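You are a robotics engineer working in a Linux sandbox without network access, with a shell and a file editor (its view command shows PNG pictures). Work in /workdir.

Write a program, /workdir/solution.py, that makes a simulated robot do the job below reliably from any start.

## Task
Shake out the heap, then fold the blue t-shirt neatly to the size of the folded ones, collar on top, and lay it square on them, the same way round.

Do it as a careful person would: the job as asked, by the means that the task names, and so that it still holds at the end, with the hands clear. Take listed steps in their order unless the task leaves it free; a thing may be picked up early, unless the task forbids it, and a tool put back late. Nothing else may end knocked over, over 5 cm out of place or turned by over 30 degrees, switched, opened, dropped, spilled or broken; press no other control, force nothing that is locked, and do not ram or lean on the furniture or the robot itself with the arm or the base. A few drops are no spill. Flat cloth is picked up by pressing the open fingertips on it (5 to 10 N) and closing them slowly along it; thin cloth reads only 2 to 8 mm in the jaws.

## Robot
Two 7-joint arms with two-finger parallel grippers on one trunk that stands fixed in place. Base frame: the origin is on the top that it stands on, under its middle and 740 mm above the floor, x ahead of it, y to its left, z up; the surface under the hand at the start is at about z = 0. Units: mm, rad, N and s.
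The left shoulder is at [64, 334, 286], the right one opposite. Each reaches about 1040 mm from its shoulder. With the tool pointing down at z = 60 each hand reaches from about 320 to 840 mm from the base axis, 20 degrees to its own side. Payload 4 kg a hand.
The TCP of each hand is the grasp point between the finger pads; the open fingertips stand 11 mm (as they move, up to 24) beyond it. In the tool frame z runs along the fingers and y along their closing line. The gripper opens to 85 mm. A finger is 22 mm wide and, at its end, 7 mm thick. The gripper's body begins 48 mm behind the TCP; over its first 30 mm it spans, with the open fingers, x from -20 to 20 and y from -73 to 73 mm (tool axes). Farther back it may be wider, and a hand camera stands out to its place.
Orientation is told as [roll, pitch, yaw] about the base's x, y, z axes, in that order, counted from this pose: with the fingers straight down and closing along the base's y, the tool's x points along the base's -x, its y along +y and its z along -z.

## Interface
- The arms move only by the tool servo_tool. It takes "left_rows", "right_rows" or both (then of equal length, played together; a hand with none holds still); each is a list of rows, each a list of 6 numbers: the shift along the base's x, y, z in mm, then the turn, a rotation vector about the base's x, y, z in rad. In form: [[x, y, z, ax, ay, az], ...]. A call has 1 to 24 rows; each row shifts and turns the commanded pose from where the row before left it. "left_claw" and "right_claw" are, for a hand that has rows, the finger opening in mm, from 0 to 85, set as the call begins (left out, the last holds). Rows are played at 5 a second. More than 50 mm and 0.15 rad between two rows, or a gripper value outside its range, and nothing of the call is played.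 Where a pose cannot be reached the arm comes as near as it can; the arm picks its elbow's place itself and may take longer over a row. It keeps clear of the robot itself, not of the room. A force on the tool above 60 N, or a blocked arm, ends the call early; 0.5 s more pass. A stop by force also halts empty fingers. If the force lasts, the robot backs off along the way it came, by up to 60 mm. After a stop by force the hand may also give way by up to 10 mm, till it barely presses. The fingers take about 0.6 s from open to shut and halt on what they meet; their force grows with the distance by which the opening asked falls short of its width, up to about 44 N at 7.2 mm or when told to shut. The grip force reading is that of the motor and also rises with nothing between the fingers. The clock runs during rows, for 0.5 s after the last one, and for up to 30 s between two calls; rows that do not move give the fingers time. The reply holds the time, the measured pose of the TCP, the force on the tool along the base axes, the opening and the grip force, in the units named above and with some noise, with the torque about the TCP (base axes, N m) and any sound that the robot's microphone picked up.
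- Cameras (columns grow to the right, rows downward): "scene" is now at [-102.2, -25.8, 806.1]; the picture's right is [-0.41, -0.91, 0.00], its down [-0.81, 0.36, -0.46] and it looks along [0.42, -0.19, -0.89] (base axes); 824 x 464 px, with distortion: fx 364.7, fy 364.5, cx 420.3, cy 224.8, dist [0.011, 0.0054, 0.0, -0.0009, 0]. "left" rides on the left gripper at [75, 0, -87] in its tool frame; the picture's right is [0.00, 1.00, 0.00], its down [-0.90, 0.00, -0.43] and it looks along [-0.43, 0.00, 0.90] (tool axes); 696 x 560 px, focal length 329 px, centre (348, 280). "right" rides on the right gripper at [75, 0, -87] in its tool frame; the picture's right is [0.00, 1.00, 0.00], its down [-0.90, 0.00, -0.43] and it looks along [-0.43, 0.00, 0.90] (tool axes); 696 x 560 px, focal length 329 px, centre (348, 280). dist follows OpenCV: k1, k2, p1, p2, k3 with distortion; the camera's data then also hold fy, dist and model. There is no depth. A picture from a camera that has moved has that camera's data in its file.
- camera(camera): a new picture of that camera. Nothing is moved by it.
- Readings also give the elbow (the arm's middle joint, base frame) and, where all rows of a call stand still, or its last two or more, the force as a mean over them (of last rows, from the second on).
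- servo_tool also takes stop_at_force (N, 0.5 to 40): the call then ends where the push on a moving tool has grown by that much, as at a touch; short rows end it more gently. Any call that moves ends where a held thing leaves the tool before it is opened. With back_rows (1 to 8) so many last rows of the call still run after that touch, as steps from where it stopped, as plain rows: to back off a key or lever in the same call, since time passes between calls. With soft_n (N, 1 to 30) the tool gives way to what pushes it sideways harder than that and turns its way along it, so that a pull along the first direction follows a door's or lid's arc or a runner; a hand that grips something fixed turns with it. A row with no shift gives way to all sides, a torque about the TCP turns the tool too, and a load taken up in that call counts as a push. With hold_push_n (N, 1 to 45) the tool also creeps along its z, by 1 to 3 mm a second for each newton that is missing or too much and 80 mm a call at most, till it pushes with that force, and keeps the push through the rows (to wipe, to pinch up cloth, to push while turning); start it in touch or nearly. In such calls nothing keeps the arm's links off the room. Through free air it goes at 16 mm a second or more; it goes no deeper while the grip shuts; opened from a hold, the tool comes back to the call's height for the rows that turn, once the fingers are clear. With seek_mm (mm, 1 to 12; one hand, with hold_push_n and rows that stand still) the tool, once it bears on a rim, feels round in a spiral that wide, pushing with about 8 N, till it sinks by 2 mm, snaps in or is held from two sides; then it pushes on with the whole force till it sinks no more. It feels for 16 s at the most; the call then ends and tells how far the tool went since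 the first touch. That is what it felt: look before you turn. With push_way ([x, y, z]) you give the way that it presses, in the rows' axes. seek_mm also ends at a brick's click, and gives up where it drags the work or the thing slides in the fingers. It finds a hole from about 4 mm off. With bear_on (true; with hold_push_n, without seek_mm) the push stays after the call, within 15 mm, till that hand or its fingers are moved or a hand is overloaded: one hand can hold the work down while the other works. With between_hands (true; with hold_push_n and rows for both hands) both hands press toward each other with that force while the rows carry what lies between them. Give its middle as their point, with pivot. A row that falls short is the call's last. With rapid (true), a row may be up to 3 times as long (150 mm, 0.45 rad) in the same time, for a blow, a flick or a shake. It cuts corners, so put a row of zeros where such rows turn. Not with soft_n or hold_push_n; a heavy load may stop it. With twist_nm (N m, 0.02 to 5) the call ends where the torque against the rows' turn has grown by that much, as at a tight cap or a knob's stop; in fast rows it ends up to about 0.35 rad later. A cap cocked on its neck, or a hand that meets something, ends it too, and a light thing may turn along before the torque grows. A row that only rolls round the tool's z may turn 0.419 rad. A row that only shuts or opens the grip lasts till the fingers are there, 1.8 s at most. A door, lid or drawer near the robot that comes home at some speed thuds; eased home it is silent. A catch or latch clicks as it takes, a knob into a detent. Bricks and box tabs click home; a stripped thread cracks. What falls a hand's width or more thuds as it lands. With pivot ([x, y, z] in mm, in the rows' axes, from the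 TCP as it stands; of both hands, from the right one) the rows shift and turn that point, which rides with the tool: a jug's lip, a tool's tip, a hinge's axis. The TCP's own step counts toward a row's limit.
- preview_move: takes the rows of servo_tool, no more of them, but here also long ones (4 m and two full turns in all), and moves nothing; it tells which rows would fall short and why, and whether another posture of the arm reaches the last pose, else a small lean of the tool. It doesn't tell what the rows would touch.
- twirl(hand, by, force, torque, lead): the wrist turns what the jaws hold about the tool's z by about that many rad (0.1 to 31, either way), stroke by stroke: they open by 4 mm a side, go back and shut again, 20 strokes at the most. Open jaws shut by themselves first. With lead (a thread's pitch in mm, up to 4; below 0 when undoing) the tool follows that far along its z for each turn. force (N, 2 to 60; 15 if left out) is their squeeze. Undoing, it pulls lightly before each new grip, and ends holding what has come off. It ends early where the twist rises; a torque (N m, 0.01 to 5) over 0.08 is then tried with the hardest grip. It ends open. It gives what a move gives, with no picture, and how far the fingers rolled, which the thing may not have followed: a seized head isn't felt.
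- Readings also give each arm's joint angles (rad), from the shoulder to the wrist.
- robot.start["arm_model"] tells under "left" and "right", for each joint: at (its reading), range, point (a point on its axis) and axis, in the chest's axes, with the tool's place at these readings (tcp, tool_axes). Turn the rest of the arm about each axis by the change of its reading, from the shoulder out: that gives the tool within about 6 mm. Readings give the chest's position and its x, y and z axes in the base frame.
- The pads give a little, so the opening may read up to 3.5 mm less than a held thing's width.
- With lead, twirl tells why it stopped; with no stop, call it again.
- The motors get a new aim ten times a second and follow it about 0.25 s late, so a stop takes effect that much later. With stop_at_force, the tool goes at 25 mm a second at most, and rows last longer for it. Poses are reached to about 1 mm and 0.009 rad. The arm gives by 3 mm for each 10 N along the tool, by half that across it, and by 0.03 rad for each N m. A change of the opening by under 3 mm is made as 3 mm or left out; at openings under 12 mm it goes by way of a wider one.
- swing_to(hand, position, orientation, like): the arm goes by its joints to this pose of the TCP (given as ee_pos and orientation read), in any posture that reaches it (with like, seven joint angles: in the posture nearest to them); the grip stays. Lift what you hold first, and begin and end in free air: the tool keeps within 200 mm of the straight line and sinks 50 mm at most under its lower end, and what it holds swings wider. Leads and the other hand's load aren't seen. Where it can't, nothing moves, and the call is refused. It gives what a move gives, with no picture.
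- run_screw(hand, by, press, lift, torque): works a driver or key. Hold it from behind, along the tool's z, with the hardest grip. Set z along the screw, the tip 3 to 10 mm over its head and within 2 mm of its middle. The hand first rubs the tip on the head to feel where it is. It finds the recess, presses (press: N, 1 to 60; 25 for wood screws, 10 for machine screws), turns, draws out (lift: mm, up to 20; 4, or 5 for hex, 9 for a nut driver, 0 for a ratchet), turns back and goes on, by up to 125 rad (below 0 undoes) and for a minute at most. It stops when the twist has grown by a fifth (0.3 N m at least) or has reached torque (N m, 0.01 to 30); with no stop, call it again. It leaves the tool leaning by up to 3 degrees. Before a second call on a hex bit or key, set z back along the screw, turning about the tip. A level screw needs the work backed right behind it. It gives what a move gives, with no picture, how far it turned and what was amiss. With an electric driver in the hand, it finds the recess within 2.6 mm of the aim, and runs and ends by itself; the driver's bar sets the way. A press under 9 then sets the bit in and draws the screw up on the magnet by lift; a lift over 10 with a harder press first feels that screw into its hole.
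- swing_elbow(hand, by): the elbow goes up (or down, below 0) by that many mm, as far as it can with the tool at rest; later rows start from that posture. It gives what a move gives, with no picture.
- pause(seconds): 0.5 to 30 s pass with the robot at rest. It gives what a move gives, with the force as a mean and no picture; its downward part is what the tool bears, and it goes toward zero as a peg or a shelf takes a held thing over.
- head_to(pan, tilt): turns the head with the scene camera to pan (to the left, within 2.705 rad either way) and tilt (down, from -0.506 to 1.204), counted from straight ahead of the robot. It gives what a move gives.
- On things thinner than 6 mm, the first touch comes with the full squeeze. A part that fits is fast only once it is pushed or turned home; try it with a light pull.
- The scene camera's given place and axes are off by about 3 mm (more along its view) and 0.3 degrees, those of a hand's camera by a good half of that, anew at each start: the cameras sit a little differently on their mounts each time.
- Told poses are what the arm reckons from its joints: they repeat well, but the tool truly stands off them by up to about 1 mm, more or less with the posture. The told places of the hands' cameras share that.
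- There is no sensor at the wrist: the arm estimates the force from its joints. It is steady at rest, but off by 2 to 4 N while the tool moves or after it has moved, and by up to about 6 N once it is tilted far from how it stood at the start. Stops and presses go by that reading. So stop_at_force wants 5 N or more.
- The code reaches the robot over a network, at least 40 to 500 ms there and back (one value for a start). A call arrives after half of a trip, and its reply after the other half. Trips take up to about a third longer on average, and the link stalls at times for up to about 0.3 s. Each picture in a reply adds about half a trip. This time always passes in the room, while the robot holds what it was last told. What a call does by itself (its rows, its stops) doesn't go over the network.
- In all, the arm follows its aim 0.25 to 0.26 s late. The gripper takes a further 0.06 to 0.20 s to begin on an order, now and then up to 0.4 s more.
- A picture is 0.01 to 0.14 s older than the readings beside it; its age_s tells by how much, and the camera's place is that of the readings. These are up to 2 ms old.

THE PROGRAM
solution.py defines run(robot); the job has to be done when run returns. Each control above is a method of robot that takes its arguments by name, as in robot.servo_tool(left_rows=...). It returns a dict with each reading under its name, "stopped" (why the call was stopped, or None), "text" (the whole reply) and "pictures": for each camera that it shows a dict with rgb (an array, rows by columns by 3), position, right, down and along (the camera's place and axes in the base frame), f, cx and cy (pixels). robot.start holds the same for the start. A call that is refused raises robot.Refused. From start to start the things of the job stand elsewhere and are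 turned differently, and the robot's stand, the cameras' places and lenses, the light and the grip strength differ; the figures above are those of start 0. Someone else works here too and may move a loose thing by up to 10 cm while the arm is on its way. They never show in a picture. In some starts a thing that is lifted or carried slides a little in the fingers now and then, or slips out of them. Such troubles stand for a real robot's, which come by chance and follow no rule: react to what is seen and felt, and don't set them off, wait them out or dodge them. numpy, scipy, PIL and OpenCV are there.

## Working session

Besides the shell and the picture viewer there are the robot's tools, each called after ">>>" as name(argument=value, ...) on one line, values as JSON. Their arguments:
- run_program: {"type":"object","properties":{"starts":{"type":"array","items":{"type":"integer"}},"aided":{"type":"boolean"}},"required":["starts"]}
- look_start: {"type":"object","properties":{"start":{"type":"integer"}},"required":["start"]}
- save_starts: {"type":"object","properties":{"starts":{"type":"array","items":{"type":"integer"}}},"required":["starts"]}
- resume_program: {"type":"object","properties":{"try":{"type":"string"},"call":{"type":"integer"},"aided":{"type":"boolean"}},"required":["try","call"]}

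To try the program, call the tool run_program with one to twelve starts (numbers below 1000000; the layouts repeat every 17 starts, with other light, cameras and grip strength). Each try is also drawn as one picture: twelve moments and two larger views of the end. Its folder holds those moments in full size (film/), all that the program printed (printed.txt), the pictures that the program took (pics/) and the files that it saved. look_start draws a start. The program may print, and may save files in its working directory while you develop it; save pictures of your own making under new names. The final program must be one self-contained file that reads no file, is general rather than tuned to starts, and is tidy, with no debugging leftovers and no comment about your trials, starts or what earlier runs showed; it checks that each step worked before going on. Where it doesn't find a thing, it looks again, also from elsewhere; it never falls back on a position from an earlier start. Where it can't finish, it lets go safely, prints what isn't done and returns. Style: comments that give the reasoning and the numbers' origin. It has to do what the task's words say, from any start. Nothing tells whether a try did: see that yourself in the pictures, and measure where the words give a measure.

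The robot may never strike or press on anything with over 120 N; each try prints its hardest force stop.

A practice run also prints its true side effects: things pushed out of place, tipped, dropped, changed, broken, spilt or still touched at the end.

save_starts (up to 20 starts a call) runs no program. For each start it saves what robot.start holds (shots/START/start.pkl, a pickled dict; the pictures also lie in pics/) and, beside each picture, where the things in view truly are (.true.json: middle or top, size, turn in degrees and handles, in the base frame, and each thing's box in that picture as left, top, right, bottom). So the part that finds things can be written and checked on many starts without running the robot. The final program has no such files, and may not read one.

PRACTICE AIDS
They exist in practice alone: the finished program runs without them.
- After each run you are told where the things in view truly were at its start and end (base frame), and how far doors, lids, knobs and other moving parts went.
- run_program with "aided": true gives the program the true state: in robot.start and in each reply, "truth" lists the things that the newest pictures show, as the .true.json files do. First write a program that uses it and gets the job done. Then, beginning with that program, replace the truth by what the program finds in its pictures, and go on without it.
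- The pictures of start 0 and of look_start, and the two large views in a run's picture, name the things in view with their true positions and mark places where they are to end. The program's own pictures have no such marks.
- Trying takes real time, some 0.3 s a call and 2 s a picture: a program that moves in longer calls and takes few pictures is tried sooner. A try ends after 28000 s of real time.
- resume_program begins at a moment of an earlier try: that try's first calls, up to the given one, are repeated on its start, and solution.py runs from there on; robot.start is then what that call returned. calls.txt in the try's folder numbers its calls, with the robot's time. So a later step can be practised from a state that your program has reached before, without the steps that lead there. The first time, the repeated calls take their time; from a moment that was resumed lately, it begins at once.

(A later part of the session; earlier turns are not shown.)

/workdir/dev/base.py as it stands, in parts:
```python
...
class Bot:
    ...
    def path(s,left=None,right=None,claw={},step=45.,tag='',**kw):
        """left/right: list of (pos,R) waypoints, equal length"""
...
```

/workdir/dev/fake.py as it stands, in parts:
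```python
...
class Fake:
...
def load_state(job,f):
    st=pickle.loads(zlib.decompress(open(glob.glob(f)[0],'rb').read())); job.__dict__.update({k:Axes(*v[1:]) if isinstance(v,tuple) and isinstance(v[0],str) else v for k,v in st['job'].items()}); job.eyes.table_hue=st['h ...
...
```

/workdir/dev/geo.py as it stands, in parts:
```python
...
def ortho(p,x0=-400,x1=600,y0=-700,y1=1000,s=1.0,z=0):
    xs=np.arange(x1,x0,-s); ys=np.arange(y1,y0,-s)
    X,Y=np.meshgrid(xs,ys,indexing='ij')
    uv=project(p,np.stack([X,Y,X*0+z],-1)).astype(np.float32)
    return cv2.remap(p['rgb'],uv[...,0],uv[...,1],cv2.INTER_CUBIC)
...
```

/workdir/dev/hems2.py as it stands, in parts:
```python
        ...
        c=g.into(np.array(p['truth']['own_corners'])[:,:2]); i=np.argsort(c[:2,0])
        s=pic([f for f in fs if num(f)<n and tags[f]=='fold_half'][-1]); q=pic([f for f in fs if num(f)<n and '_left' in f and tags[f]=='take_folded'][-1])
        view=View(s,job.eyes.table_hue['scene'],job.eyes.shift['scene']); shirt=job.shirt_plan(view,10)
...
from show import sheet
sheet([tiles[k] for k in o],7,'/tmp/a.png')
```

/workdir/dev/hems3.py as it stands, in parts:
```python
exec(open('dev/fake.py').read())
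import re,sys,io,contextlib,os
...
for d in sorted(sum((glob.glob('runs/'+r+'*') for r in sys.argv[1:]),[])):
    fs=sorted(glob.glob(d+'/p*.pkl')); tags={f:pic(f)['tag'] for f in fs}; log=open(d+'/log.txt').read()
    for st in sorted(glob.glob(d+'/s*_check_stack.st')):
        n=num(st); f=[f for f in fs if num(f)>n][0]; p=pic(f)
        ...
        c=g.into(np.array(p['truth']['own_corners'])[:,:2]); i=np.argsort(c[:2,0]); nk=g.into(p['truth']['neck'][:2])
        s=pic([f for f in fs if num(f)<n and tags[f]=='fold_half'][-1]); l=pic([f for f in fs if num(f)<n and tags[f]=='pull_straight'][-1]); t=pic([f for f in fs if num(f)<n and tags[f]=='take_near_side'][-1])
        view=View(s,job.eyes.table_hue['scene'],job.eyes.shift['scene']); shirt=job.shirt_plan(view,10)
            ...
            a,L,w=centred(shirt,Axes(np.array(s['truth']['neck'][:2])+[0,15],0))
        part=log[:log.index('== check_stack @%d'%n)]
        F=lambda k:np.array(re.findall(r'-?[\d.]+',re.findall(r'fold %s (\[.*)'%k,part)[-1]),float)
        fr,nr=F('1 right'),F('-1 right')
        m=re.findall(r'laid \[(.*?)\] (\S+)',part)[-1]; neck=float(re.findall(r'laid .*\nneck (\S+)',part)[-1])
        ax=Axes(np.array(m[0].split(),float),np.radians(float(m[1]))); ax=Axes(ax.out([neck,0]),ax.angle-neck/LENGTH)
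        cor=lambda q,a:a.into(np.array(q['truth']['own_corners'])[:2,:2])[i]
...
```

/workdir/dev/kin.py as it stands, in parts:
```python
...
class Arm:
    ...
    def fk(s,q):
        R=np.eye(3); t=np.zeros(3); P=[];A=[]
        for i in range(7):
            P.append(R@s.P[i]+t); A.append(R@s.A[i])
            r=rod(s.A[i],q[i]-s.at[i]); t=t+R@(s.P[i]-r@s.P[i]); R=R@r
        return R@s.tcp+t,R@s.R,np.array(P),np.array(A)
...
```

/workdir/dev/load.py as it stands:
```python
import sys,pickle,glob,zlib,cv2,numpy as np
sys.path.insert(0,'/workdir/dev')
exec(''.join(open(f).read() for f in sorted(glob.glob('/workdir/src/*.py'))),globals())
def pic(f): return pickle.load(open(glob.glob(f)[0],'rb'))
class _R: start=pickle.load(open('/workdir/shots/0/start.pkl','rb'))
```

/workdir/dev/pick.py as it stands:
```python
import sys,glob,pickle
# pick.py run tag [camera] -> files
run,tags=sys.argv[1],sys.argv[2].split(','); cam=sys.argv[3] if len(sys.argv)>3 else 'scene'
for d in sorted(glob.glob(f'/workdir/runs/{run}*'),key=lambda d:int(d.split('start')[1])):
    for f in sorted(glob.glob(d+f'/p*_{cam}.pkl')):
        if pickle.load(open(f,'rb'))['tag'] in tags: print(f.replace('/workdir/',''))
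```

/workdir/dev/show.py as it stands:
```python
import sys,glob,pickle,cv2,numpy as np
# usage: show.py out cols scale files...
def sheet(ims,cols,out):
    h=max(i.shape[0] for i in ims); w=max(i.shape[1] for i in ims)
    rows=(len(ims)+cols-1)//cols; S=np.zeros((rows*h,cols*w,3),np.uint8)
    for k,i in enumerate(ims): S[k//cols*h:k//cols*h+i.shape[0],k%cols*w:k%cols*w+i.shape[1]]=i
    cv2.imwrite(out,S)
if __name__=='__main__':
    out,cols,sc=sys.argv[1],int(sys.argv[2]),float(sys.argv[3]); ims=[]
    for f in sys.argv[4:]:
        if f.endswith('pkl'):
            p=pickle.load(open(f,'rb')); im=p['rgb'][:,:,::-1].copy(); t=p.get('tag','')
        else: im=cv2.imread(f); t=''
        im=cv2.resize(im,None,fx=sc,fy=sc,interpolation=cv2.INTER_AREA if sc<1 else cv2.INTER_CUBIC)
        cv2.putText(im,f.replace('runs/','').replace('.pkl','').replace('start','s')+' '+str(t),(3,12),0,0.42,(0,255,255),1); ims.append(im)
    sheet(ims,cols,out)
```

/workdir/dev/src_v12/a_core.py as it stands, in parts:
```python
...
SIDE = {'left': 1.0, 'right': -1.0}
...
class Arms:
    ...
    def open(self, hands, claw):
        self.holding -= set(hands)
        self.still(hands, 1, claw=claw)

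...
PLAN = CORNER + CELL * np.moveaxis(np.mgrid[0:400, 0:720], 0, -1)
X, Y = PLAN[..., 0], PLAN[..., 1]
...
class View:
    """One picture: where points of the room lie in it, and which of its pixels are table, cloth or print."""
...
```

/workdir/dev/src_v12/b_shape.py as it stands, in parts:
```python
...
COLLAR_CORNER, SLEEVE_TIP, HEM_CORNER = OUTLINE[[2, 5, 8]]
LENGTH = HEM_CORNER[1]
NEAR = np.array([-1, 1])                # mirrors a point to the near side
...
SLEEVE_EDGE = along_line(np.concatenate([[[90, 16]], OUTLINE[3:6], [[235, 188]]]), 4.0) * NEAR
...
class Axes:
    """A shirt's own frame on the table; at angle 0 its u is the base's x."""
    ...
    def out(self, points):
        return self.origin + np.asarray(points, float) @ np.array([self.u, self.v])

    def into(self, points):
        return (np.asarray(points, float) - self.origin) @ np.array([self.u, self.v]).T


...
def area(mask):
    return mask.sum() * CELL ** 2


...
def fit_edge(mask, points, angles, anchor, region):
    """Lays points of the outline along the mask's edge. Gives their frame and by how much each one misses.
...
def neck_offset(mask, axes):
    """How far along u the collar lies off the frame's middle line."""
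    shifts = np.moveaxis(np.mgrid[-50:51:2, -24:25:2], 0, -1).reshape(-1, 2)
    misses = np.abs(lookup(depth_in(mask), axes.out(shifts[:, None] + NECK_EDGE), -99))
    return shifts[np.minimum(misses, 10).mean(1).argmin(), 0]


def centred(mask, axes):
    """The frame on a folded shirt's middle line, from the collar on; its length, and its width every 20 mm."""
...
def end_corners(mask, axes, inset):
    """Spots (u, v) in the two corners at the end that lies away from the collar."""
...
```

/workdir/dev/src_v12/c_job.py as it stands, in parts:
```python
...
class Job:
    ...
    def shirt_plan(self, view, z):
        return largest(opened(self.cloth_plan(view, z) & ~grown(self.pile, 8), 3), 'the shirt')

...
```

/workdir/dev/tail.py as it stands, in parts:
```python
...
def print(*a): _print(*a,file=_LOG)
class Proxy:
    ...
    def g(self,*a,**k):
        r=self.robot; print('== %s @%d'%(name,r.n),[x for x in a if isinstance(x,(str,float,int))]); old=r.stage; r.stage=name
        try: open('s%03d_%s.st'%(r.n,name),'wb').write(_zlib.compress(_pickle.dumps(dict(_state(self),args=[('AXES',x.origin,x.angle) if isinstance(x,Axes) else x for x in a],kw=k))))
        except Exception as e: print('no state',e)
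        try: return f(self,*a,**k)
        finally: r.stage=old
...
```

```bash
cd /workdir && cat > dev/neck2.py <<'EOF'
exec(open('dev/fake.py').read())
import re,sys,io,contextlib,os
rows=[]; names=[]
num=lambda f:int(os.path.basename(f)[1:4])
for d in sorted(sum((glob.glob('runs/'+r+'*') for r in sys.argv[1:]),[])):
    fs=sorted(glob.glob(d+'/p*.pkl')); tags={f:pic(f)['tag'] for f in fs}; log=open(d+'/log.txt').read()
    for st in sorted(glob.glob(d+'/s*_check_stack.st')):
        n=num(st); f=[f for f in fs if num(f)>n][0]; p=pic(f)
        r=Fake(int(d.split('start')[1])%17); job=Job(r); load_state(job,st); g=job.goal
        nk=g.into(p['truth']['neck'][:2])
        last=lambda tag:pic([f for f in fs if num(f)<n and tags[f]==tag][-1])
        s,l,t,q=last('fold_half'),last('pull_straight'),last('take_near_side'),last('take_folded')
        plan=lambda s,z:job.shirt_plan(View(s,job.eyes.table_hue['scene'],job.eyes.shift['scene']),z)
        part=log[:log.index('== check_stack @%d'%n)]
        m=re.findall(r'laid \[(.*?)\] (\S+)',part)[-1]; neck=float(re.findall(r'laid .*\nneck (\S+)',part)[-1])
        ax=Axes(np.array(m[0].split(),float),np.radians(float(m[1]))); ax=Axes(ax.out([neck,0]),ax.angle-neck/LENGTH)
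        shirt=plan(s,10)
        with contextlib.redirect_stdout(io.StringIO()): a,L,w=centred(shirt,ax)
        def sides(mask,a,k):
            u,v=a.into(PLAN[mask]).T; e=u[abs(v-k)<8]; return e.min(),e.max()
        N=lambda p,a:a.into(p['truth']['neck'][:2])[0]
        pk=job.shirt_plan(View(q,job.eyes.table_hue['left']),12)
        with contextlib.redirect_stdout(io.StringIO()): b,_,_=centred(pk,a); sp=end_corners(pk,a,28)
        po=re.search(r'print off \[(.*?)\]',log[len(part):])[1].split()
        rows.append(np.r_[nk[0],float(po[0]),N(l,ax),N(t,ax),N(s,ax),sides(plan(t,10),ax,70)[1],sides(shirt,ax,70),sides(shirt,ax,240),N(s,a),neck_offset(shirt,a),N(q,a),neck_offset(pk,a),(sp['left'][0]+sp['right'][0])/2,sp['left'][1]-sp['right'][1],np.degrees(b.angle-a.angle)]); names.append(d[14:])
rows=np.array(rows); o=np.argsort(rows[:,0]); np.set_printoptions(precision=0,formatter={'float':lambda x:'%5.0f'%x})
print('end neck, print | neck laid, 1st, 2nd | far edge 1st | near far @70 | @240 | strip neck true, seen | pkg neck true, seen | grips mid, dv | rot')
for k in o: print('%4s'%names[k],rows[k])
print('    ',rows.mean(0)); print('    ',rows.std(0))
np.set_printoptions(formatter={'float':lambda x:'%5.2f'%x}); print('    ',np.corrcoef(rows.T)[0]); np.save('/tmp/n.npy',rows)
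EOF
python3 dev/neck2.py 038 039 040
```

```text
end neck, print | neck laid, 1st, 2nd | far edge 1st | near far @70 | @240 | strip neck true, seen | pkg neck true, seen | grips mid, dv | rot
 115 [  -25   -16    -6    -6    -8    77  -101    81   -97    87     4    12    10    26    -8    -9    -2]
 110 [  -21   -22    -3    -7    -3    73  -100    79   -98    84     6    12     6    12    -0    -3     2]
 122 [  -16   -24    -2    -7    -3    31   -97    81  -106    86     7    10     7    14    -7     2    -3]
 113 [  -14   -18    -7   -11    -8    75   -99    81  -103    85     5     8     1     6     0     8     0]
 117 [   -8   -12    -5    -4    -2    79   -95    85  -100    88     7    10     4    14    -1     3    -0]
 109 [   -7    -2    -2    -4    -4    58  -106    78  -103    85    12     8    19    32     1   -14    -3]
 126 [   -7    -7    -4    -2    -5    84   -96    86  -111    85     5     4    12    14    -3    -3    -3]
 124 [   -7    -2    -8    -9    -9    83   -90    88  -102    81    -4     0     2     6    -6   -13    -4]
 118 [   -5   -22    -3    -5     3    80   -84    90   -86    90     1     6    -6   -10   -12    -4    -2]
 125 [   -4   -12    -4     1     2    93   -95    93  -105    87     6     4     8    10    -2    -5    -6]
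 116 [   -2    -4    -3    -4    -6    74   -96    82   -90    86    -2    -2     0    -2     3    -2     3]
 129 [   -1   -13     1     9    13    88   -92    98  -100    84     9     6    15    26     1   -11    -4]
 108 [    0   -17    -3    -3    -6    89   -95    87  -109    93     1     2     5    16   -12   -25    -8]
 130 [    1    -2    -4    -4    -2    86   -90    92  -100    94    -6    -4    -4    -2    -4    -0    -2]
 119 [    2    -2    -1    -4    -5    47   -97    83   -96    86     1    -2     0     2     9     4     3]
 114 [    3   -12   -11   -17   -14    70   -96    82   -93    91    -2     6    -7     4   -18   -16    -4]
 131 [    3   -14    -8    -9   -11    81   -95    83  -101    87    -0     2    -0     0   -11    -3    -4]
 112 [    4   -11   -13   -12   -12    80   -96    84  -100    84    -6    -2    -4     4   -11   -10    -3]
 125 [    4    -8    -3    -0    -1    84   -94    84  -106    86     3     2     6    16    -1   -12    -2]
 109 [    5    -1    -9   -13   -11    70   -96    76   -95    91    -4    -4    -5     2     5     4     2]
 119 [    6    -1    -5    -3   -10    70   -98    78  -105    81     0     0     0     4     7    -2     2]
 130 [    7     3    -7   -10    -4    83   -93    93   -98   102    -3     0     0     6     0    -2    -1]
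 102 [    7    -5     1     0     3    82  -100    90  -110    94     6     2     4    10     5    -5     1]
 120 [    7    -8   -12   -12   -17    78  -106    76  -108    84     2     4    11    16     1   -11    -4]
 104 [    8     1   -11   -13   -11    86   -90    92  -100    96   -11    -4    -5     8    -9    -7    -5]
 105 [    8    -5    -6    -6     0    66   -86    96   -99    91    -2     2     3     6   -11   -11    -6]
 107 [   11     5     1     5    13    91   -89   105   -92    96     0    -2     3     8     7     3     1]
 103 [   11    -8    -6    -8    -3    89   -91    97   -96   102    -7    -2    -2     8    -8   -16    -3]
 127 [   12    -6   -12   -13   -11    81   -91    91   -95    97    -9    -4    -8    -4    -8    -6    -2]
 132 [   12    -6    -7    -5    -9    82   -98    84  -105    89     0     2     2     8    -1    -9    -2]
 130 [   14     8    -5    -7    -5    82   -93    88  -103    99     2     4     2     4    -3    -6    -1]
 106 [   15     5    -3    -1     4    89   -89    99   -98   100    -6   -10    -6    -2     0    -4    -0]
  97 [   18     2   -13   -13    -9    91   -89    99  -101   103   -15   -12   -16   -10    -7   -12    -1]
 121 [   19     5   -12   -15   -18    86   -96    78  -100    87    -9    -8    -7     0     0    -7    -1]
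 128 [   20    -8   -11   -14   -10    85   -92    97   -99    97    -8     0    -6     4    -8   -12    -1]
  98 [   22    10   -11   -12   -15   100   -96    92  -100   103   -14   -16   -13   -28    -5    -6    -1]
 101 [   22     5    -8   -13   -12    89   -95    91  -105    89    -9    -6    -2   -12     3    -0     0]
 123 [   30     3    -7    -8    -8    86   -88    90   -92    94   -13   -12    -8    -4    -4    -3     1]
 100 [   31    13    -7    -9    -9    91   -89    95  -111   103   -16   -14   -21    -8     8     7     4]
 132 [   41    10    -7    -8    -9    79   -93    83  -101    93    -0     4     5    16    -1    -1    -2]
     [    6    -5    -6    -7    -6    80   -94    88  -101    91    -2     0     0     6    -3    -6    -2]
     [   14     9     4     6     7    12     5     7     6     7     7     7     8    11     6     7     3]
     [ 1.00  0.78 -0.36 -0.26 -0.26  0.43  0.39  0.37 -0.01  0.59 -0.68 -0.73 -0.56 -0.49  0.14  0.02  0.20]
```

```bash
cd /workdir && grep -n -B12 "fell short of \[ 199" runs/040_start125/log.txt | cut -c1-200; grep -n -B22 "the cloth left the left hand" runs/040_start122/log.txt | cut -c1-200; cat dev/diag.py
```

```text
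855-#329 servo_tool t 637.8 real 4249 {} 4 
856-      l [460.8, 68.6, 202.0] F [3.0, -1.6, 1.5] op 49.9 0.1 [0.2, 0.4, 0.0, 1.9, -0.8, 0.9, 1.9]
857-#330 swing_to t 641.0 real 4265 {'hand': 'left', 'position': [470.0, 338.21, 352.55], 'orientation': [0.0, 0.35, 1.57], 'like': [-0.5, 0.5, -0.5, 1.5, -0.3, 1.3, 1.6]} 0 
858-      l [469.7, 338.5, 352.8] F [3.3, -1.2, 0.7] op 49.9 0.0 [-0.6, 0.3, -0.5, 1.4, -0.2, 1.5, 1.7]
859-#331 head_to t 642.4 real 4272 {'pan': -0.2, 'tilt': 1.05} 0 
860-#332 camera t None real 4274 {'camera': 'scene'} 0 
861-      truth [[263.0, -253.0, 7.0], [462.0, -467.0, 20.0], [194.0, -358.0, 5.0], [475.0, 65.0, 18.0]] [262.0, -81.0, 2.0] 0.54 47.0
862-diagonal 1.0668639 [253.9 -72.9] 50.984846685506774 100904.0
863-== take_sleeve @332 []
864-#333 servo_tool t 647.9 real 4304 {'left_claw': 32} 21 
865-      l [191.2, -281.9, 111.6] F [2.9, -2.2, 1.7] op 32.0 0.0 [1.9, 0.8, 0.5, 1.6, 0.2, 0.4, -1.1]
866-      >> left hand out of reach, approached as far as the arm can: row 17 (row 17: the arm would meet the robot's body; short by 7.0 mm and 0.0 rad)
867:This attempt is given up: the left hand fell short of [ 199. -296.    9.].
738-#260 swing_to t 565.2 real 3589 {'hand': 'right', 'position': [470.0, -488.21, 352.55], 'orientation': [0.0, 0.35, -1.57], 'like': [-0.5, 0.5, -0.5, 1.5, -0.3, 1.3, 1.6]} 0 
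739-      r [470.4, -488.9, 352.3] F [1.6, 1.1, 0.0] op 50.0 0.1 [-0.8, 0.5, -0.4, 1.2, -0.1, 1.6, 2.0]
740-== open_out @260 []
741-== pick_up @260 []
742-#261 camera t None real 3591 {'camera': 'scene'} 0 
743-      truth [[187.0, 266.0, 7.0], [216.0, 467.0, 50.0], [262.0, 361.0, 46.0], [232.0, 378.0, 69.0]] [149.0, 365.0, 32.0] 0.29 81.0
744-#262 head_to t 567.4 real 3593 {'pan': 0.15, 'tilt': 1.0} 0 
745-#263 camera t None real 3594 {'camera': 'scene'} 0 
746-      truth [[187.0, 266.0, 7.0], [216.0, 467.0, 50.0], [262.0, 361.0, 46.0], [232.0, 378.0, 69.0]] [149.0, 365.0, 32.0] 0.29 81.0
747-#264 head_to t 569.9 real 3596 {'pan': -0.5, 'tilt': 1.1} 0 
748-#265 camera t None real 3597 {'camera': 'scene'} 0 
749-      truth [[187.0, 266.0, 7.0], [216.0, 467.0, 50.0], [262.0, 361.0, 46.0], [232.0, 378.0, 69.0]] [149.0, 365.0, 32.0] 0.29 81.0
750-#266 servo_tool t 572.1 real 3599 {'left_claw': 50} 4 
751-      l [404.6, 397.2, 272.2] F [0.2, 0.7, 0.6] op 50.0 0.0 [-0.5, 0.4, -0.5, 1.5, 0.2, 1.6, 1.5]
752-#267 servo_tool t 574.9 real 3605 {'left_claw': 32} 9 
753-      l [277.1, 407.6, 81.5] F [0.6, -0.5, 1.7] op 31.8 0.1 [-1.2, 0.6, -0.6, 2.3, -0.1, 0.7, 2.3]
754-#268 servo_tool t 576.3 real 3617 {'hold_push_n': 6, 'push_way': [0, 0, -1]} 3 
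755-      l [277.0, 407.8, 79.6] F [0.76, -0.31, 1.34] op 31.8 0.0 [-1.2, 0.6, -0.6, 2.3, -0.1, 0.6, 2.3]
756-#269 servo_tool t 582.6 real 3672 {'hold_push_n': 6, 'push_way': [0, 0, -1], 'left_claw': 0} 3 
757-      l [277.1, 408.4, 73.3] F [-0.02, 0.11, 6.29] op 1.8 0.3 [-1.2, 0.6, -0.6, 2.3, -0.1, 0.6, 2.3]
758-#270 servo_tool t 584.7 real 3684 {} 6 
759-      l [337.1, 407.2, 322.2] F [-1.9, -0.7, 0.1] op 0.0 21.6 [-1.3, 0.2, -0.7, 1.8, -0.3, 1.5, 2.2]
760:This attempt is given up: the cloth left the left hand.
--
775-      r [470.4, -488.9, 352.2] F [1.4, 1.2, 0.1] op 50.0 0.0 [-0.8, 0.5, -0.4, 1.2, -0.1, 1.6, 2.0]
776-== open_out @276 []
777-== pick_up @276 []
778-#277 head_to t 594.9 real 3694 {'pan': -0.2, 'tilt': 1.05} 0 
779-#278 camera t None real 3695 {'camera': 'scene'} 0 
780-      truth [[187.0, 266.0, 7.0], [216.0, 468.0, 49.0], [261.0, 361.0, 46.0], [233.0, 380.0, 68.0]] [149.0, 366.0, 32.0] 0.29 81.0
781-#279 head_to t 597.1 real 3697 {'pan': 0.15, 'tilt': 1.0} 0 
782-#280 camera t None real 3698 {'camera': 'scene'} 0 
783-      truth [[187.0, 266.0, 7.0], [216.0, 468.0, 49.0], [261.0, 361.0, 46.0], [233.0, 380.0, 68.0]] [149.0, 366.0, 32.0] 0.29 81.0
784-#281 head_to t 599.5 real 3700 {'pan': -0.5, 'tilt': 1.1} 0 
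785-#282 camera t None real 3701 {'camera': 'scene'} 0 
786-      truth [[187.0, 266.0, 7.0], [216.0, 468.0, 49.0], [261.0, 361.0, 46.0], [233.0, 380.0, 68.0]] [149.0, 366.0, 32.0] 0.29 81.0
787-#283 servo_tool t 602.0 real 3703 {'left_claw': 50} 4 
788-      l [405.6, 397.4, 272.5] F [0.1, 0.4, 1.2] op 49.7 0.2 [-0.4, 0.4, -0.4, 1.5, 0.2, 1.6, 1.6]
789-#284 servo_tool t 604.9 real 3711 {'left_claw': 32} 9 
790-      l [277.1, 407.7, 82.1] F [0.0, -0.6, 1.6] op 31.5 0.1 [-1.2, 0.6, -0.6, 2.3, -0.1, 0.7, 2.3]
791-#285 servo_tool t 606.3 real 3723 {'hold_push_n': 6, 'push_way': [0, 0, -1]} 3 
792-      l [277.1, 407.5, 80.3] F [0.03, -0.51, 1.42] op 31.5 0.0 [-1.2, 0.6, -0.6, 2.3, -0.1, 0.7, 2.3]
793-#286 servo_tool t 612.6 real 3780 {'hold_push_n': 6, 'push_way': [0, 0, -1], 'left_claw': 0} 3 
794-      l [277.1, 408.3, 73.4] F [-0.63, -0.62, 5.72] op 1.8 0.0 [-1.2, 0.6, -0.5, 2.3, -0.1, 0.6, 2.3]
795-#287 servo_tool t 614.7 real 3793 {} 6 
796-      l [336.8, 407.3, 323.1] F [0.0, -0.7, 0.2] op 0.0 22.2 [-1.2, 0.2, -0.7, 1.8, -0.3, 1.5, 2.2]
797:This attempt is given up: the cloth left the left hand.
exec(open('dev/fake.py').read())
import re,sys
for d in sorted(sum((glob.glob('runs/'+r+'*') for r in sys.argv[1:]),[])):
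    for sf in sorted(glob.glob(d+'/s*_take_sleeve.st')):
        n=int(sf.split('/s')[-1][:3]); job=Job(Fake()); st=load_state(job,sf)
        P={int(f.split('/p')[-1][:3]):f for f in glob.glob(d+'/p*_scene.pkl')}
        p=pic(P[min(k for k in P if k>n)]); v=View(p,job.eyes.table_hue['scene'],job.eyes.shift['scene']); m=job.shirt_plan(v,4)
        axes, misses = fit_edge(m, SLEEVE_EDGE * [-1, 1], 90 - np.arange(15, 72, 4), OUTLINE[5] * [-1, 1], X < X[m].min() + 50)
        C=np.array(p['truth']['own_corners']); r=np.argmin(np.linalg.norm(C[:,:2]-st['aim']['right'][0][:2],axis=1))
        tip=axes.out(OUTLINE[5]*[-1,1]); e=np.linalg.norm(C[2:,:2]-tip,axis=1).min()
        print(d[5:],'right holds','hem   ' if r<2 else 'sleeve','miss %.1f angle %.0f area %.0f tip err %.0f'%(np.minimum(np.abs(misses),15).mean(),90-np.degrees(axes.angle),area(m),e),'left end',corner(m,X>0,[0.3,1],10).round())
```

```bash
cd /workdir && cat > dev/diag2.py <<'EOF'
exec(open('dev/fake.py').read())
import re,sys,io,contextlib,os
from geo import ortho
tiles=[]
num=lambda f:int(os.path.basename(f)[1:4])
for d in sorted(sum((glob.glob('runs/'+r+'*') for r in sys.argv[1:]),[])):
    fs=sorted(glob.glob(d+'/p*_scene.pkl'))
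    for st in sorted(glob.glob(d+'/s*_lay_diagonal.st')):
        n=num(st); f=[f for f in fs if num(f)>n]
        if not f or pic(f[0])['tag']!='open_out': continue
        p=pic(f[0]); job=Job(Fake(int(d.split('start')[1])%17)); load_state(job,st)
        shirt=job.shirt_plan(View(p,job.eyes.table_hue['scene'],job.eyes.shift['scene']),4)
        a,m=fit_edge(shirt, SLEEVE_EDGE, np.arange(19, 76, 4), SLEEVE_TIP * NEAR, X < X[shirt].min() + 50)
        m=np.minimum(abs(m),15).mean(); ang=np.degrees(a.angle)
        if m<2.6 and 20<ang<65: continue
        s=2.2; im=ortho(p,60,600,-480,180,s,3); im=np.clip(im*1.4,0,255).astype(np.uint8)[:,:,::-1].copy()
        px=lambda q:(int((180-q[1])/s),int((600-q[0])/s))
        for q in a.out(SLEEVE_EDGE): cv2.circle(im,px(q),1,(0,255,255),-1)
        for k,q in enumerate(p['truth']['own_corners']): cv2.putText(im,'HHSS'[k],px(q),0,0.45,(0,0,255),1)
        cv2.putText(im,'%s %d m%.1f a%.0f A%.0f'%(d[14:],n,m,ang,area(shirt)/1000),(2,240),0,0.45,(0,0,0),1); tiles.append(im)
from show import sheet
sheet(tiles,6,'/tmp/a.png'); print(len(tiles))
EOF
python3 dev/diag2.py 040 039; python3 - <<'EOF'
exec(open('/workdir/dev/fake.py').read())
r=Fake(0); A=r.A['left']
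for q in ([1.9, 0.8, 0.5, 1.6, 0.2, 0.4, -1.1],):
    t,R,P,_=A.fk(np.array(q)); print(t,R[:,2]*100,[np.round(p) for p in P], t+R@[75,0,-87])
EOF
grep -h -B1 "would meet" runs/03[3-9]*/log.txt runs/040*/log.txt | cut -c1-200
```

```text
32
[ 167.8 -304.1  113.2] [ 40.  -38.7 -83.1] [array([ 60., 330., 158.]), array([ 65., 328., 286.]), array([ 22., 183., 432.]), array([-32.,  40., 577.]), array([  16., -109.,  439.]), array([  44., -184.,  370.]), array([ 111., -249.,  231.])] [ 182.2 -308.7  227. ]
      l [192.0, -291.7, 108.6] F [0.9, 3.7, -1.7] op 31.6 0.0 [1.4, 0.8, -0.2, 1.3, 0.6, 0.9, -1.4]
      >> left hand out of reach, approached as far as the arm can: row 18 (row 18: the arm would meet the other arm; short by 24.0 mm and 0.0 rad)
--
      l [176.7, -259.8, 116.5] F [0.5, -0.8, 0.6] op 32.0 0.0 [1.7, 0.7, 0.2, 1.5, 0.2, 0.7, -1.1]
      >> left hand out of reach, approached as far as the arm can: row 17 (row 17: the arm would meet the robot's body; short by 22.0 mm and 0.035 rad)
--
      r [467.0, -403.3, 126.2] F [-0.5, 0.2, 1.8] op 2.3 10.9 [-0.9, 0.8, -0.6, 1.7, -0.2, 1.0, 2.1]
      >> left hand out of reach, approached as far as the arm can: row 2 (row 2: the arm would meet the other arm; short by 9.0 mm and 0.0 rad)
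--
      r [466.7, -402.9, 170.5] F [-0.7, -1.0, 1.2] op 2.3 10.8 [-0.9, 0.7, -0.6, 1.7, -0.2, 1.1, 2.1]
      >> left hand out of reach, approached as far as the arm can: row 1 (row 1: the arm would meet the other arm; short by 33.0 mm and 0.0 rad)
--
      r [467.0, -403.2, 213.8] F [-0.8, -0.2, -0.5] op 2.3 10.7 [-1.0, 0.6, -0.7, 1.6, -0.2, 1.2, 2.0]
      >> left hand out of reach, approached as far as the arm can: row 1 (row 1: the arm would meet the other arm; short by 44.0 mm and 0.0 rad)
--
      l [176.5, -259.5, 169.2] F [1.4, -1.0, -1.2] op 50.1 0.0 [1.7, 0.7, 0.2, 1.4, 0.2, 0.8, -1.1]
      >> left hand out of reach, approached as far as the arm can: row 1 (row 1: the arm would meet the other arm; short by 30.0 mm and 0.0 rad)
--
      l [191.2, -281.9, 111.6] F [2.9, -2.2, 1.7] op 32.0 0.0 [1.9, 0.8, 0.5, 1.6, 0.2, 0.4, -1.1]
      >> left hand out of reach, approached as far as the arm can: row 17 (row 17: the arm would meet the robot's body; short by 7.0 mm and 0.0 rad)
```

View /tmp/a.png

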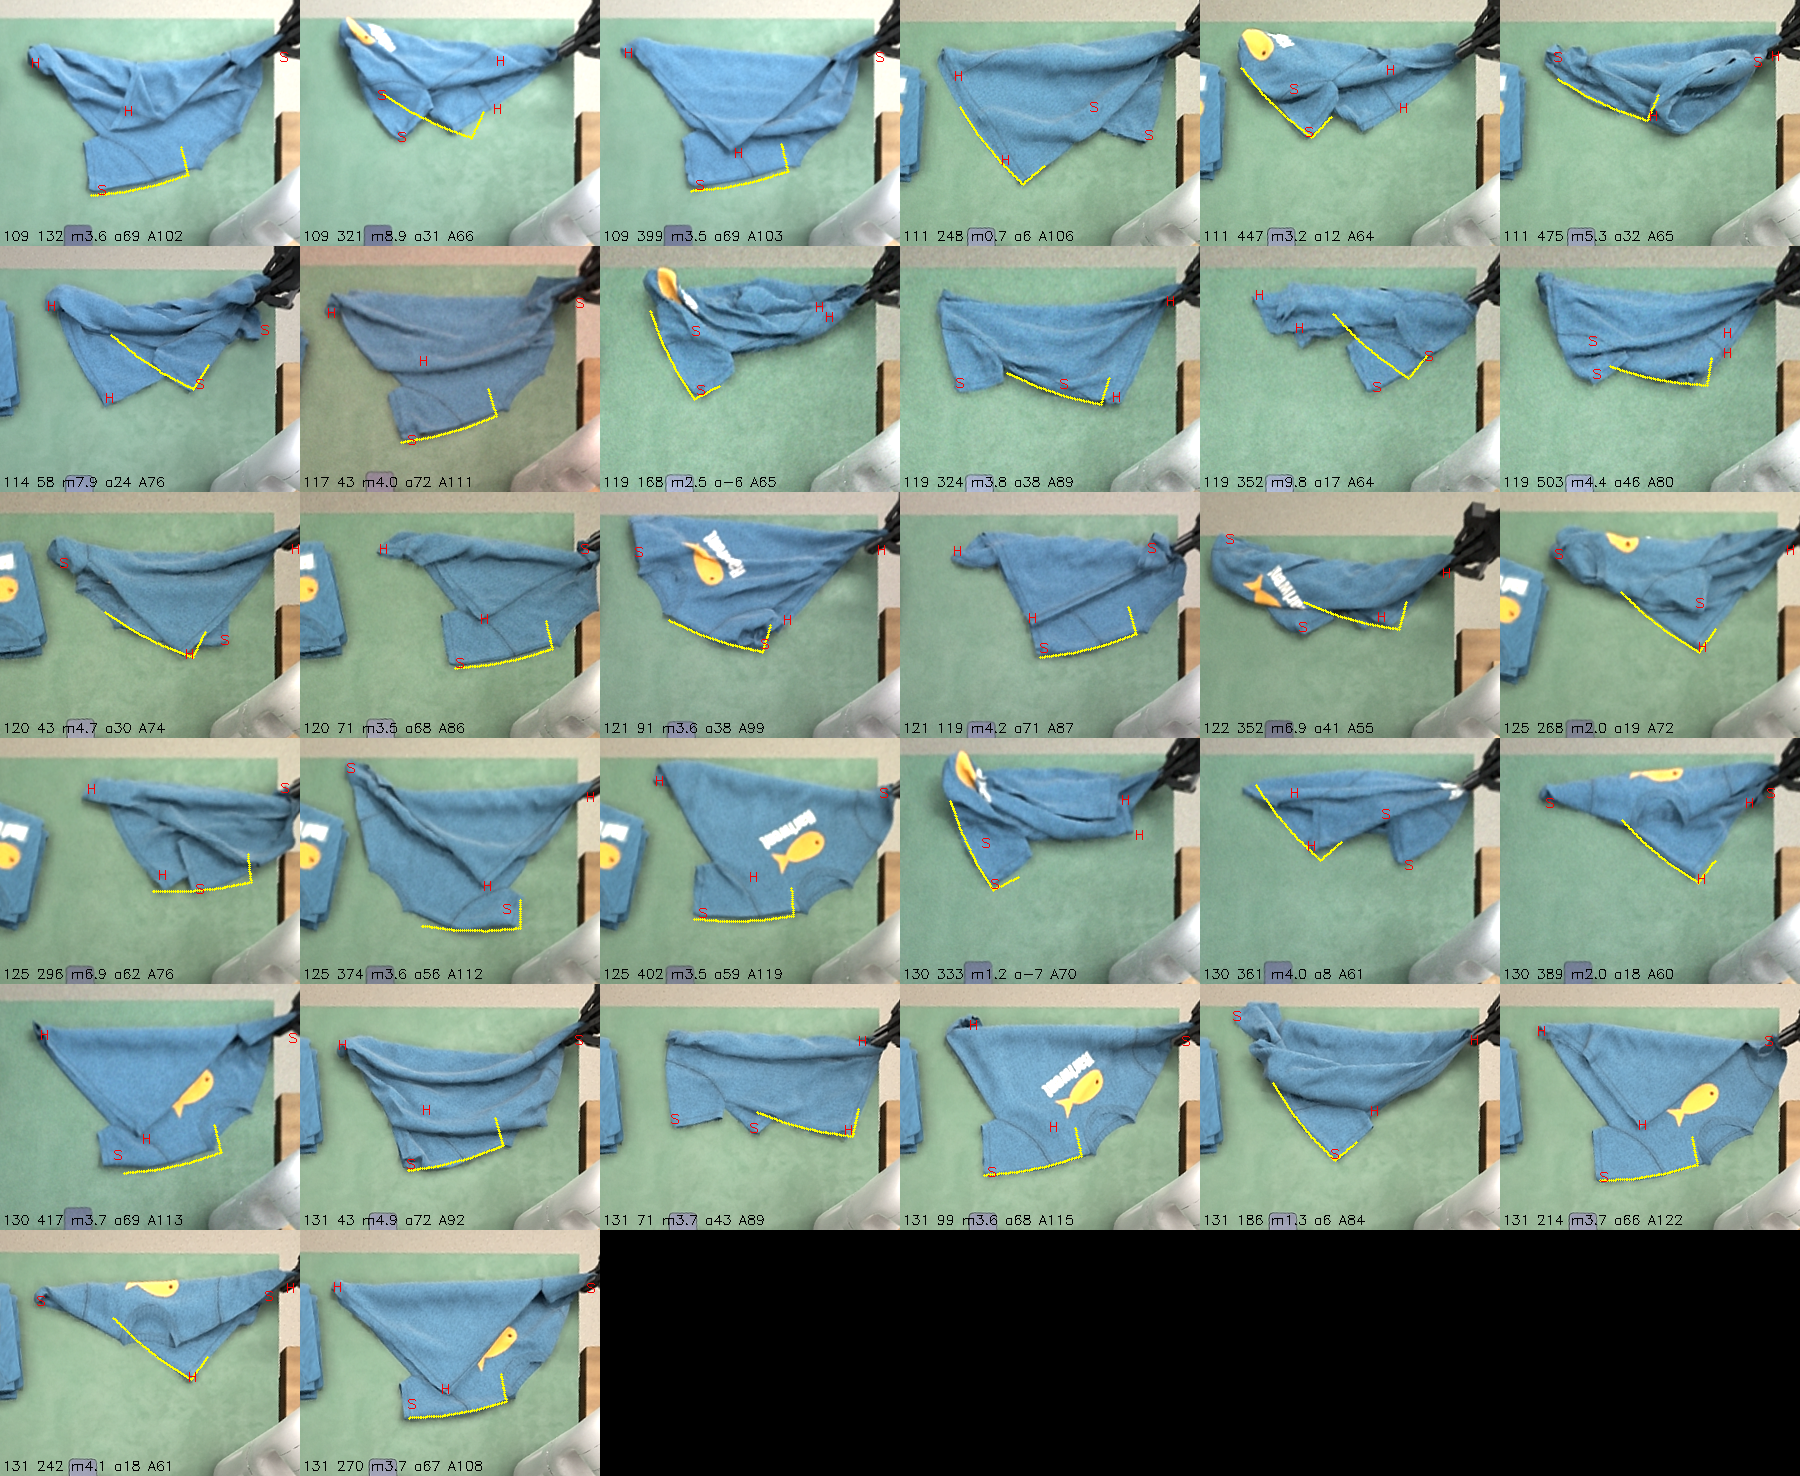

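```bash
cd /workdir && cat > /tmp/w.py <<'EOF'
exec(open('/workdir/dev/fake.py').read())
import re
r=Fake(0); out=[]
for d in sorted(sum((glob.glob('runs/'+x+'*') for x in ('033','037','038','039','040')),[])):
    L=open(d+'/log.txt').read().splitlines(); stage=''
    for i,l in enumerate(L):
        if l.startswith('=='): stage=l.split()[1]
        m=re.match(r'\s+([lr]) (\[.*?\]) F .* (\[.*\])$',l)
        if m:
            h='left' if m[1]=='l' else 'right'; t,R,P,_=r.A[h].fk(np.array(eval(m[3]))); e=np.array(eval(m[2]))-t
            W=P[5]+e
            if W[0]<110 and W[1]*SIDE[h]<150: out.append((W[0],d[5:],stage,h,W.round(),(P[3]+e/2).round(),m[2],'BLOCKED' if any('would meet' in x for x in L[i+1:i+3]) else ''))
seen=set()
for o in sorted(out,key=lambda o:o[0]):
    k=(o[1],o[2],round(o[0]/8))
    if k not in seen: seen.add(k); print(*o[1:])
EOF
python3 /tmp/w.py | head -70
```

```text
040_start125 take_sleeve left [  68. -162.  369.] [-21.  51. 576.] [191.2, -281.9, 111.6] BLOCKED
040_start125 put_down left [  68. -162.  369.] [-21.  51. 576.] [191.3, -281.8, 111.9] 
038_start103 take_sleeve left [  78. -190.  434.] [ 43.  60. 611.] [163.8, -259.3, 144.8] 
037_start86 take_sleeve left [  84. -219.  318.] [ 22. -14. 553.] [185.3, -265.4, 29.3] 
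037_start86 take_sleeve left [  85. -220.  316.] [ 23. -14. 552.] [186.5, -266.5, 27.2] 
040_start129 take_sleeve left [  85. -156.  434.] [ 33.  95. 622.] [182.3, -227.5, 148.8] 
038_start103 take_sleeve left [  87. -189.  318.] [ 46.  -1. 556.] [163.9, -260.7, 26.5] 
039_start117 take_sleeve left [  88. -156.  438.] [ 49.  84. 639.] [165.3, -225.1, 146.7] 
039_start119 take_sleeve left [  92. -172.  439.] [ 51.  85. 627.] [174.4, -241.0, 148.2] 
039_start117 take_sleeve left [  92. -127.  367.] [ 50.  71. 601.] [165.7, -226.7, 83.5] 
040_start130 take_sleeve left [  93. -143.  438.] [ 51.  90. 638.] [170.7, -212.0, 146.2] 
039_start109 take_sleeve left [  93. -227.  395.] [115.  41. 564.] [192.0, -291.7, 108.6] BLOCKED
039_start119 put_down left [  93. -182.  457.] [ 52.  75. 610.] [176.5, -259.6, 169.4] BLOCKED
039_start109 put_down left [  93. -227.  395.] [115.  41. 564.] [192.3, -291.4, 108.8] 
040_start131 take_sleeve left [  94. -149.  438.] [ 52.  87. 639.] [171.7, -218.3, 146.5] 
040_start126 take_sleeve left [  94. -142.  440.] [ 52.  91. 640.] [172.0, -210.8, 148.5] 
040_start131 lay_side left [ 98.  37. 775.] [ 72. 339. 699.] [131.1, -4.0, 470.5] 
039_start119 take_sleeve left [  98. -182.  406.] [ 53.  66. 597.] [176.7, -259.8, 116.5] BLOCKED
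037_start93 take_sleeve left [  98. -169.  315.] [ 37.  20. 568.] [197.9, -235.0, 29.6] 
037_start86 take_sleeve left [  99. -195.  435.] [ 54.  57. 612.] [185.4, -264.6, 145.6] 
038_start102 take_sleeve left [ 100. -136.  304.] [ 38.  37. 563.] [197.8, -231.5, 26.5] 
037_start95 take_sleeve left [ 101. -144.  439.] [ 55.  89. 639.] [178.5, -213.4, 147.9] 
040_start130 take_sleeve left [ 101. -140.  322.] [ 54.  24. 583.] [169.6, -211.4, 29.1] 
038_start98 take_sleeve left [ 101. -151.  317.] [ 39.  16. 578.] [195.3, -217.6, 29.7] 
040_start131 take_sleeve left [ 102. -148.  376.] [ 55.  48. 616.] [172.6, -218.5, 83.6] 
037_start88 take_sleeve left [ 102. -144.  314.] [ 39.  20. 576.] [196.0, -210.2, 27.0] 
040_start126 take_sleeve left [ 103. -139.  322.] [ 55.  24. 583.] [171.7, -210.8, 29.0] 
039_start112 take_sleeve left [104. -91. 433.] [ 57. 132. 647.] [185.3, -181.5, 148.4] 
038_start106 take_sleeve left [ 104. -140.  428.] [ 57. 102. 621.] [184.9, -237.9, 146.2] 
039_start117 take_sleeve left [ 104. -154.  320.] [ 56.  17. 582.] [172.9, -225.5, 26.9] 
039_start109 take_sleeve left [ 105. -148.  437.] [ 58.  88. 638.] [183.1, -217.0, 145.3] 
039_start120 take_sleeve left [ 107. -231.  433.] [ 59.  33. 583.] [200.5, -300.2, 146.6] 
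039_start109 put_down left [ 107. -232.  594.] [125.  72. 617.] [192.2, -291.8, 303.0] 
039_start119 take_sleeve left [ 107. -163.  321.] [ 51.  28. 574.] [174.3, -241.2, 29.6] 
039_start119 take_sleeve left [ 109. -137.  308.] [ 42.  36. 564.] [197.5, -233.3, 27.6] 
037_start95 take_sleeve left [ 109. -143.  377.] [ 59.  50. 616.] [179.7, -213.8, 84.1] 
038_start99 take_sleeve left [ 109. -138.  441.] [ 60.  82. 651.] [181.4, -207.5, 148.6] 
039_start115 take_sleeve left [ 109. -210.  314.] [ 43.  -2. 541.] [204.6, -277.1, 27.0] 
```

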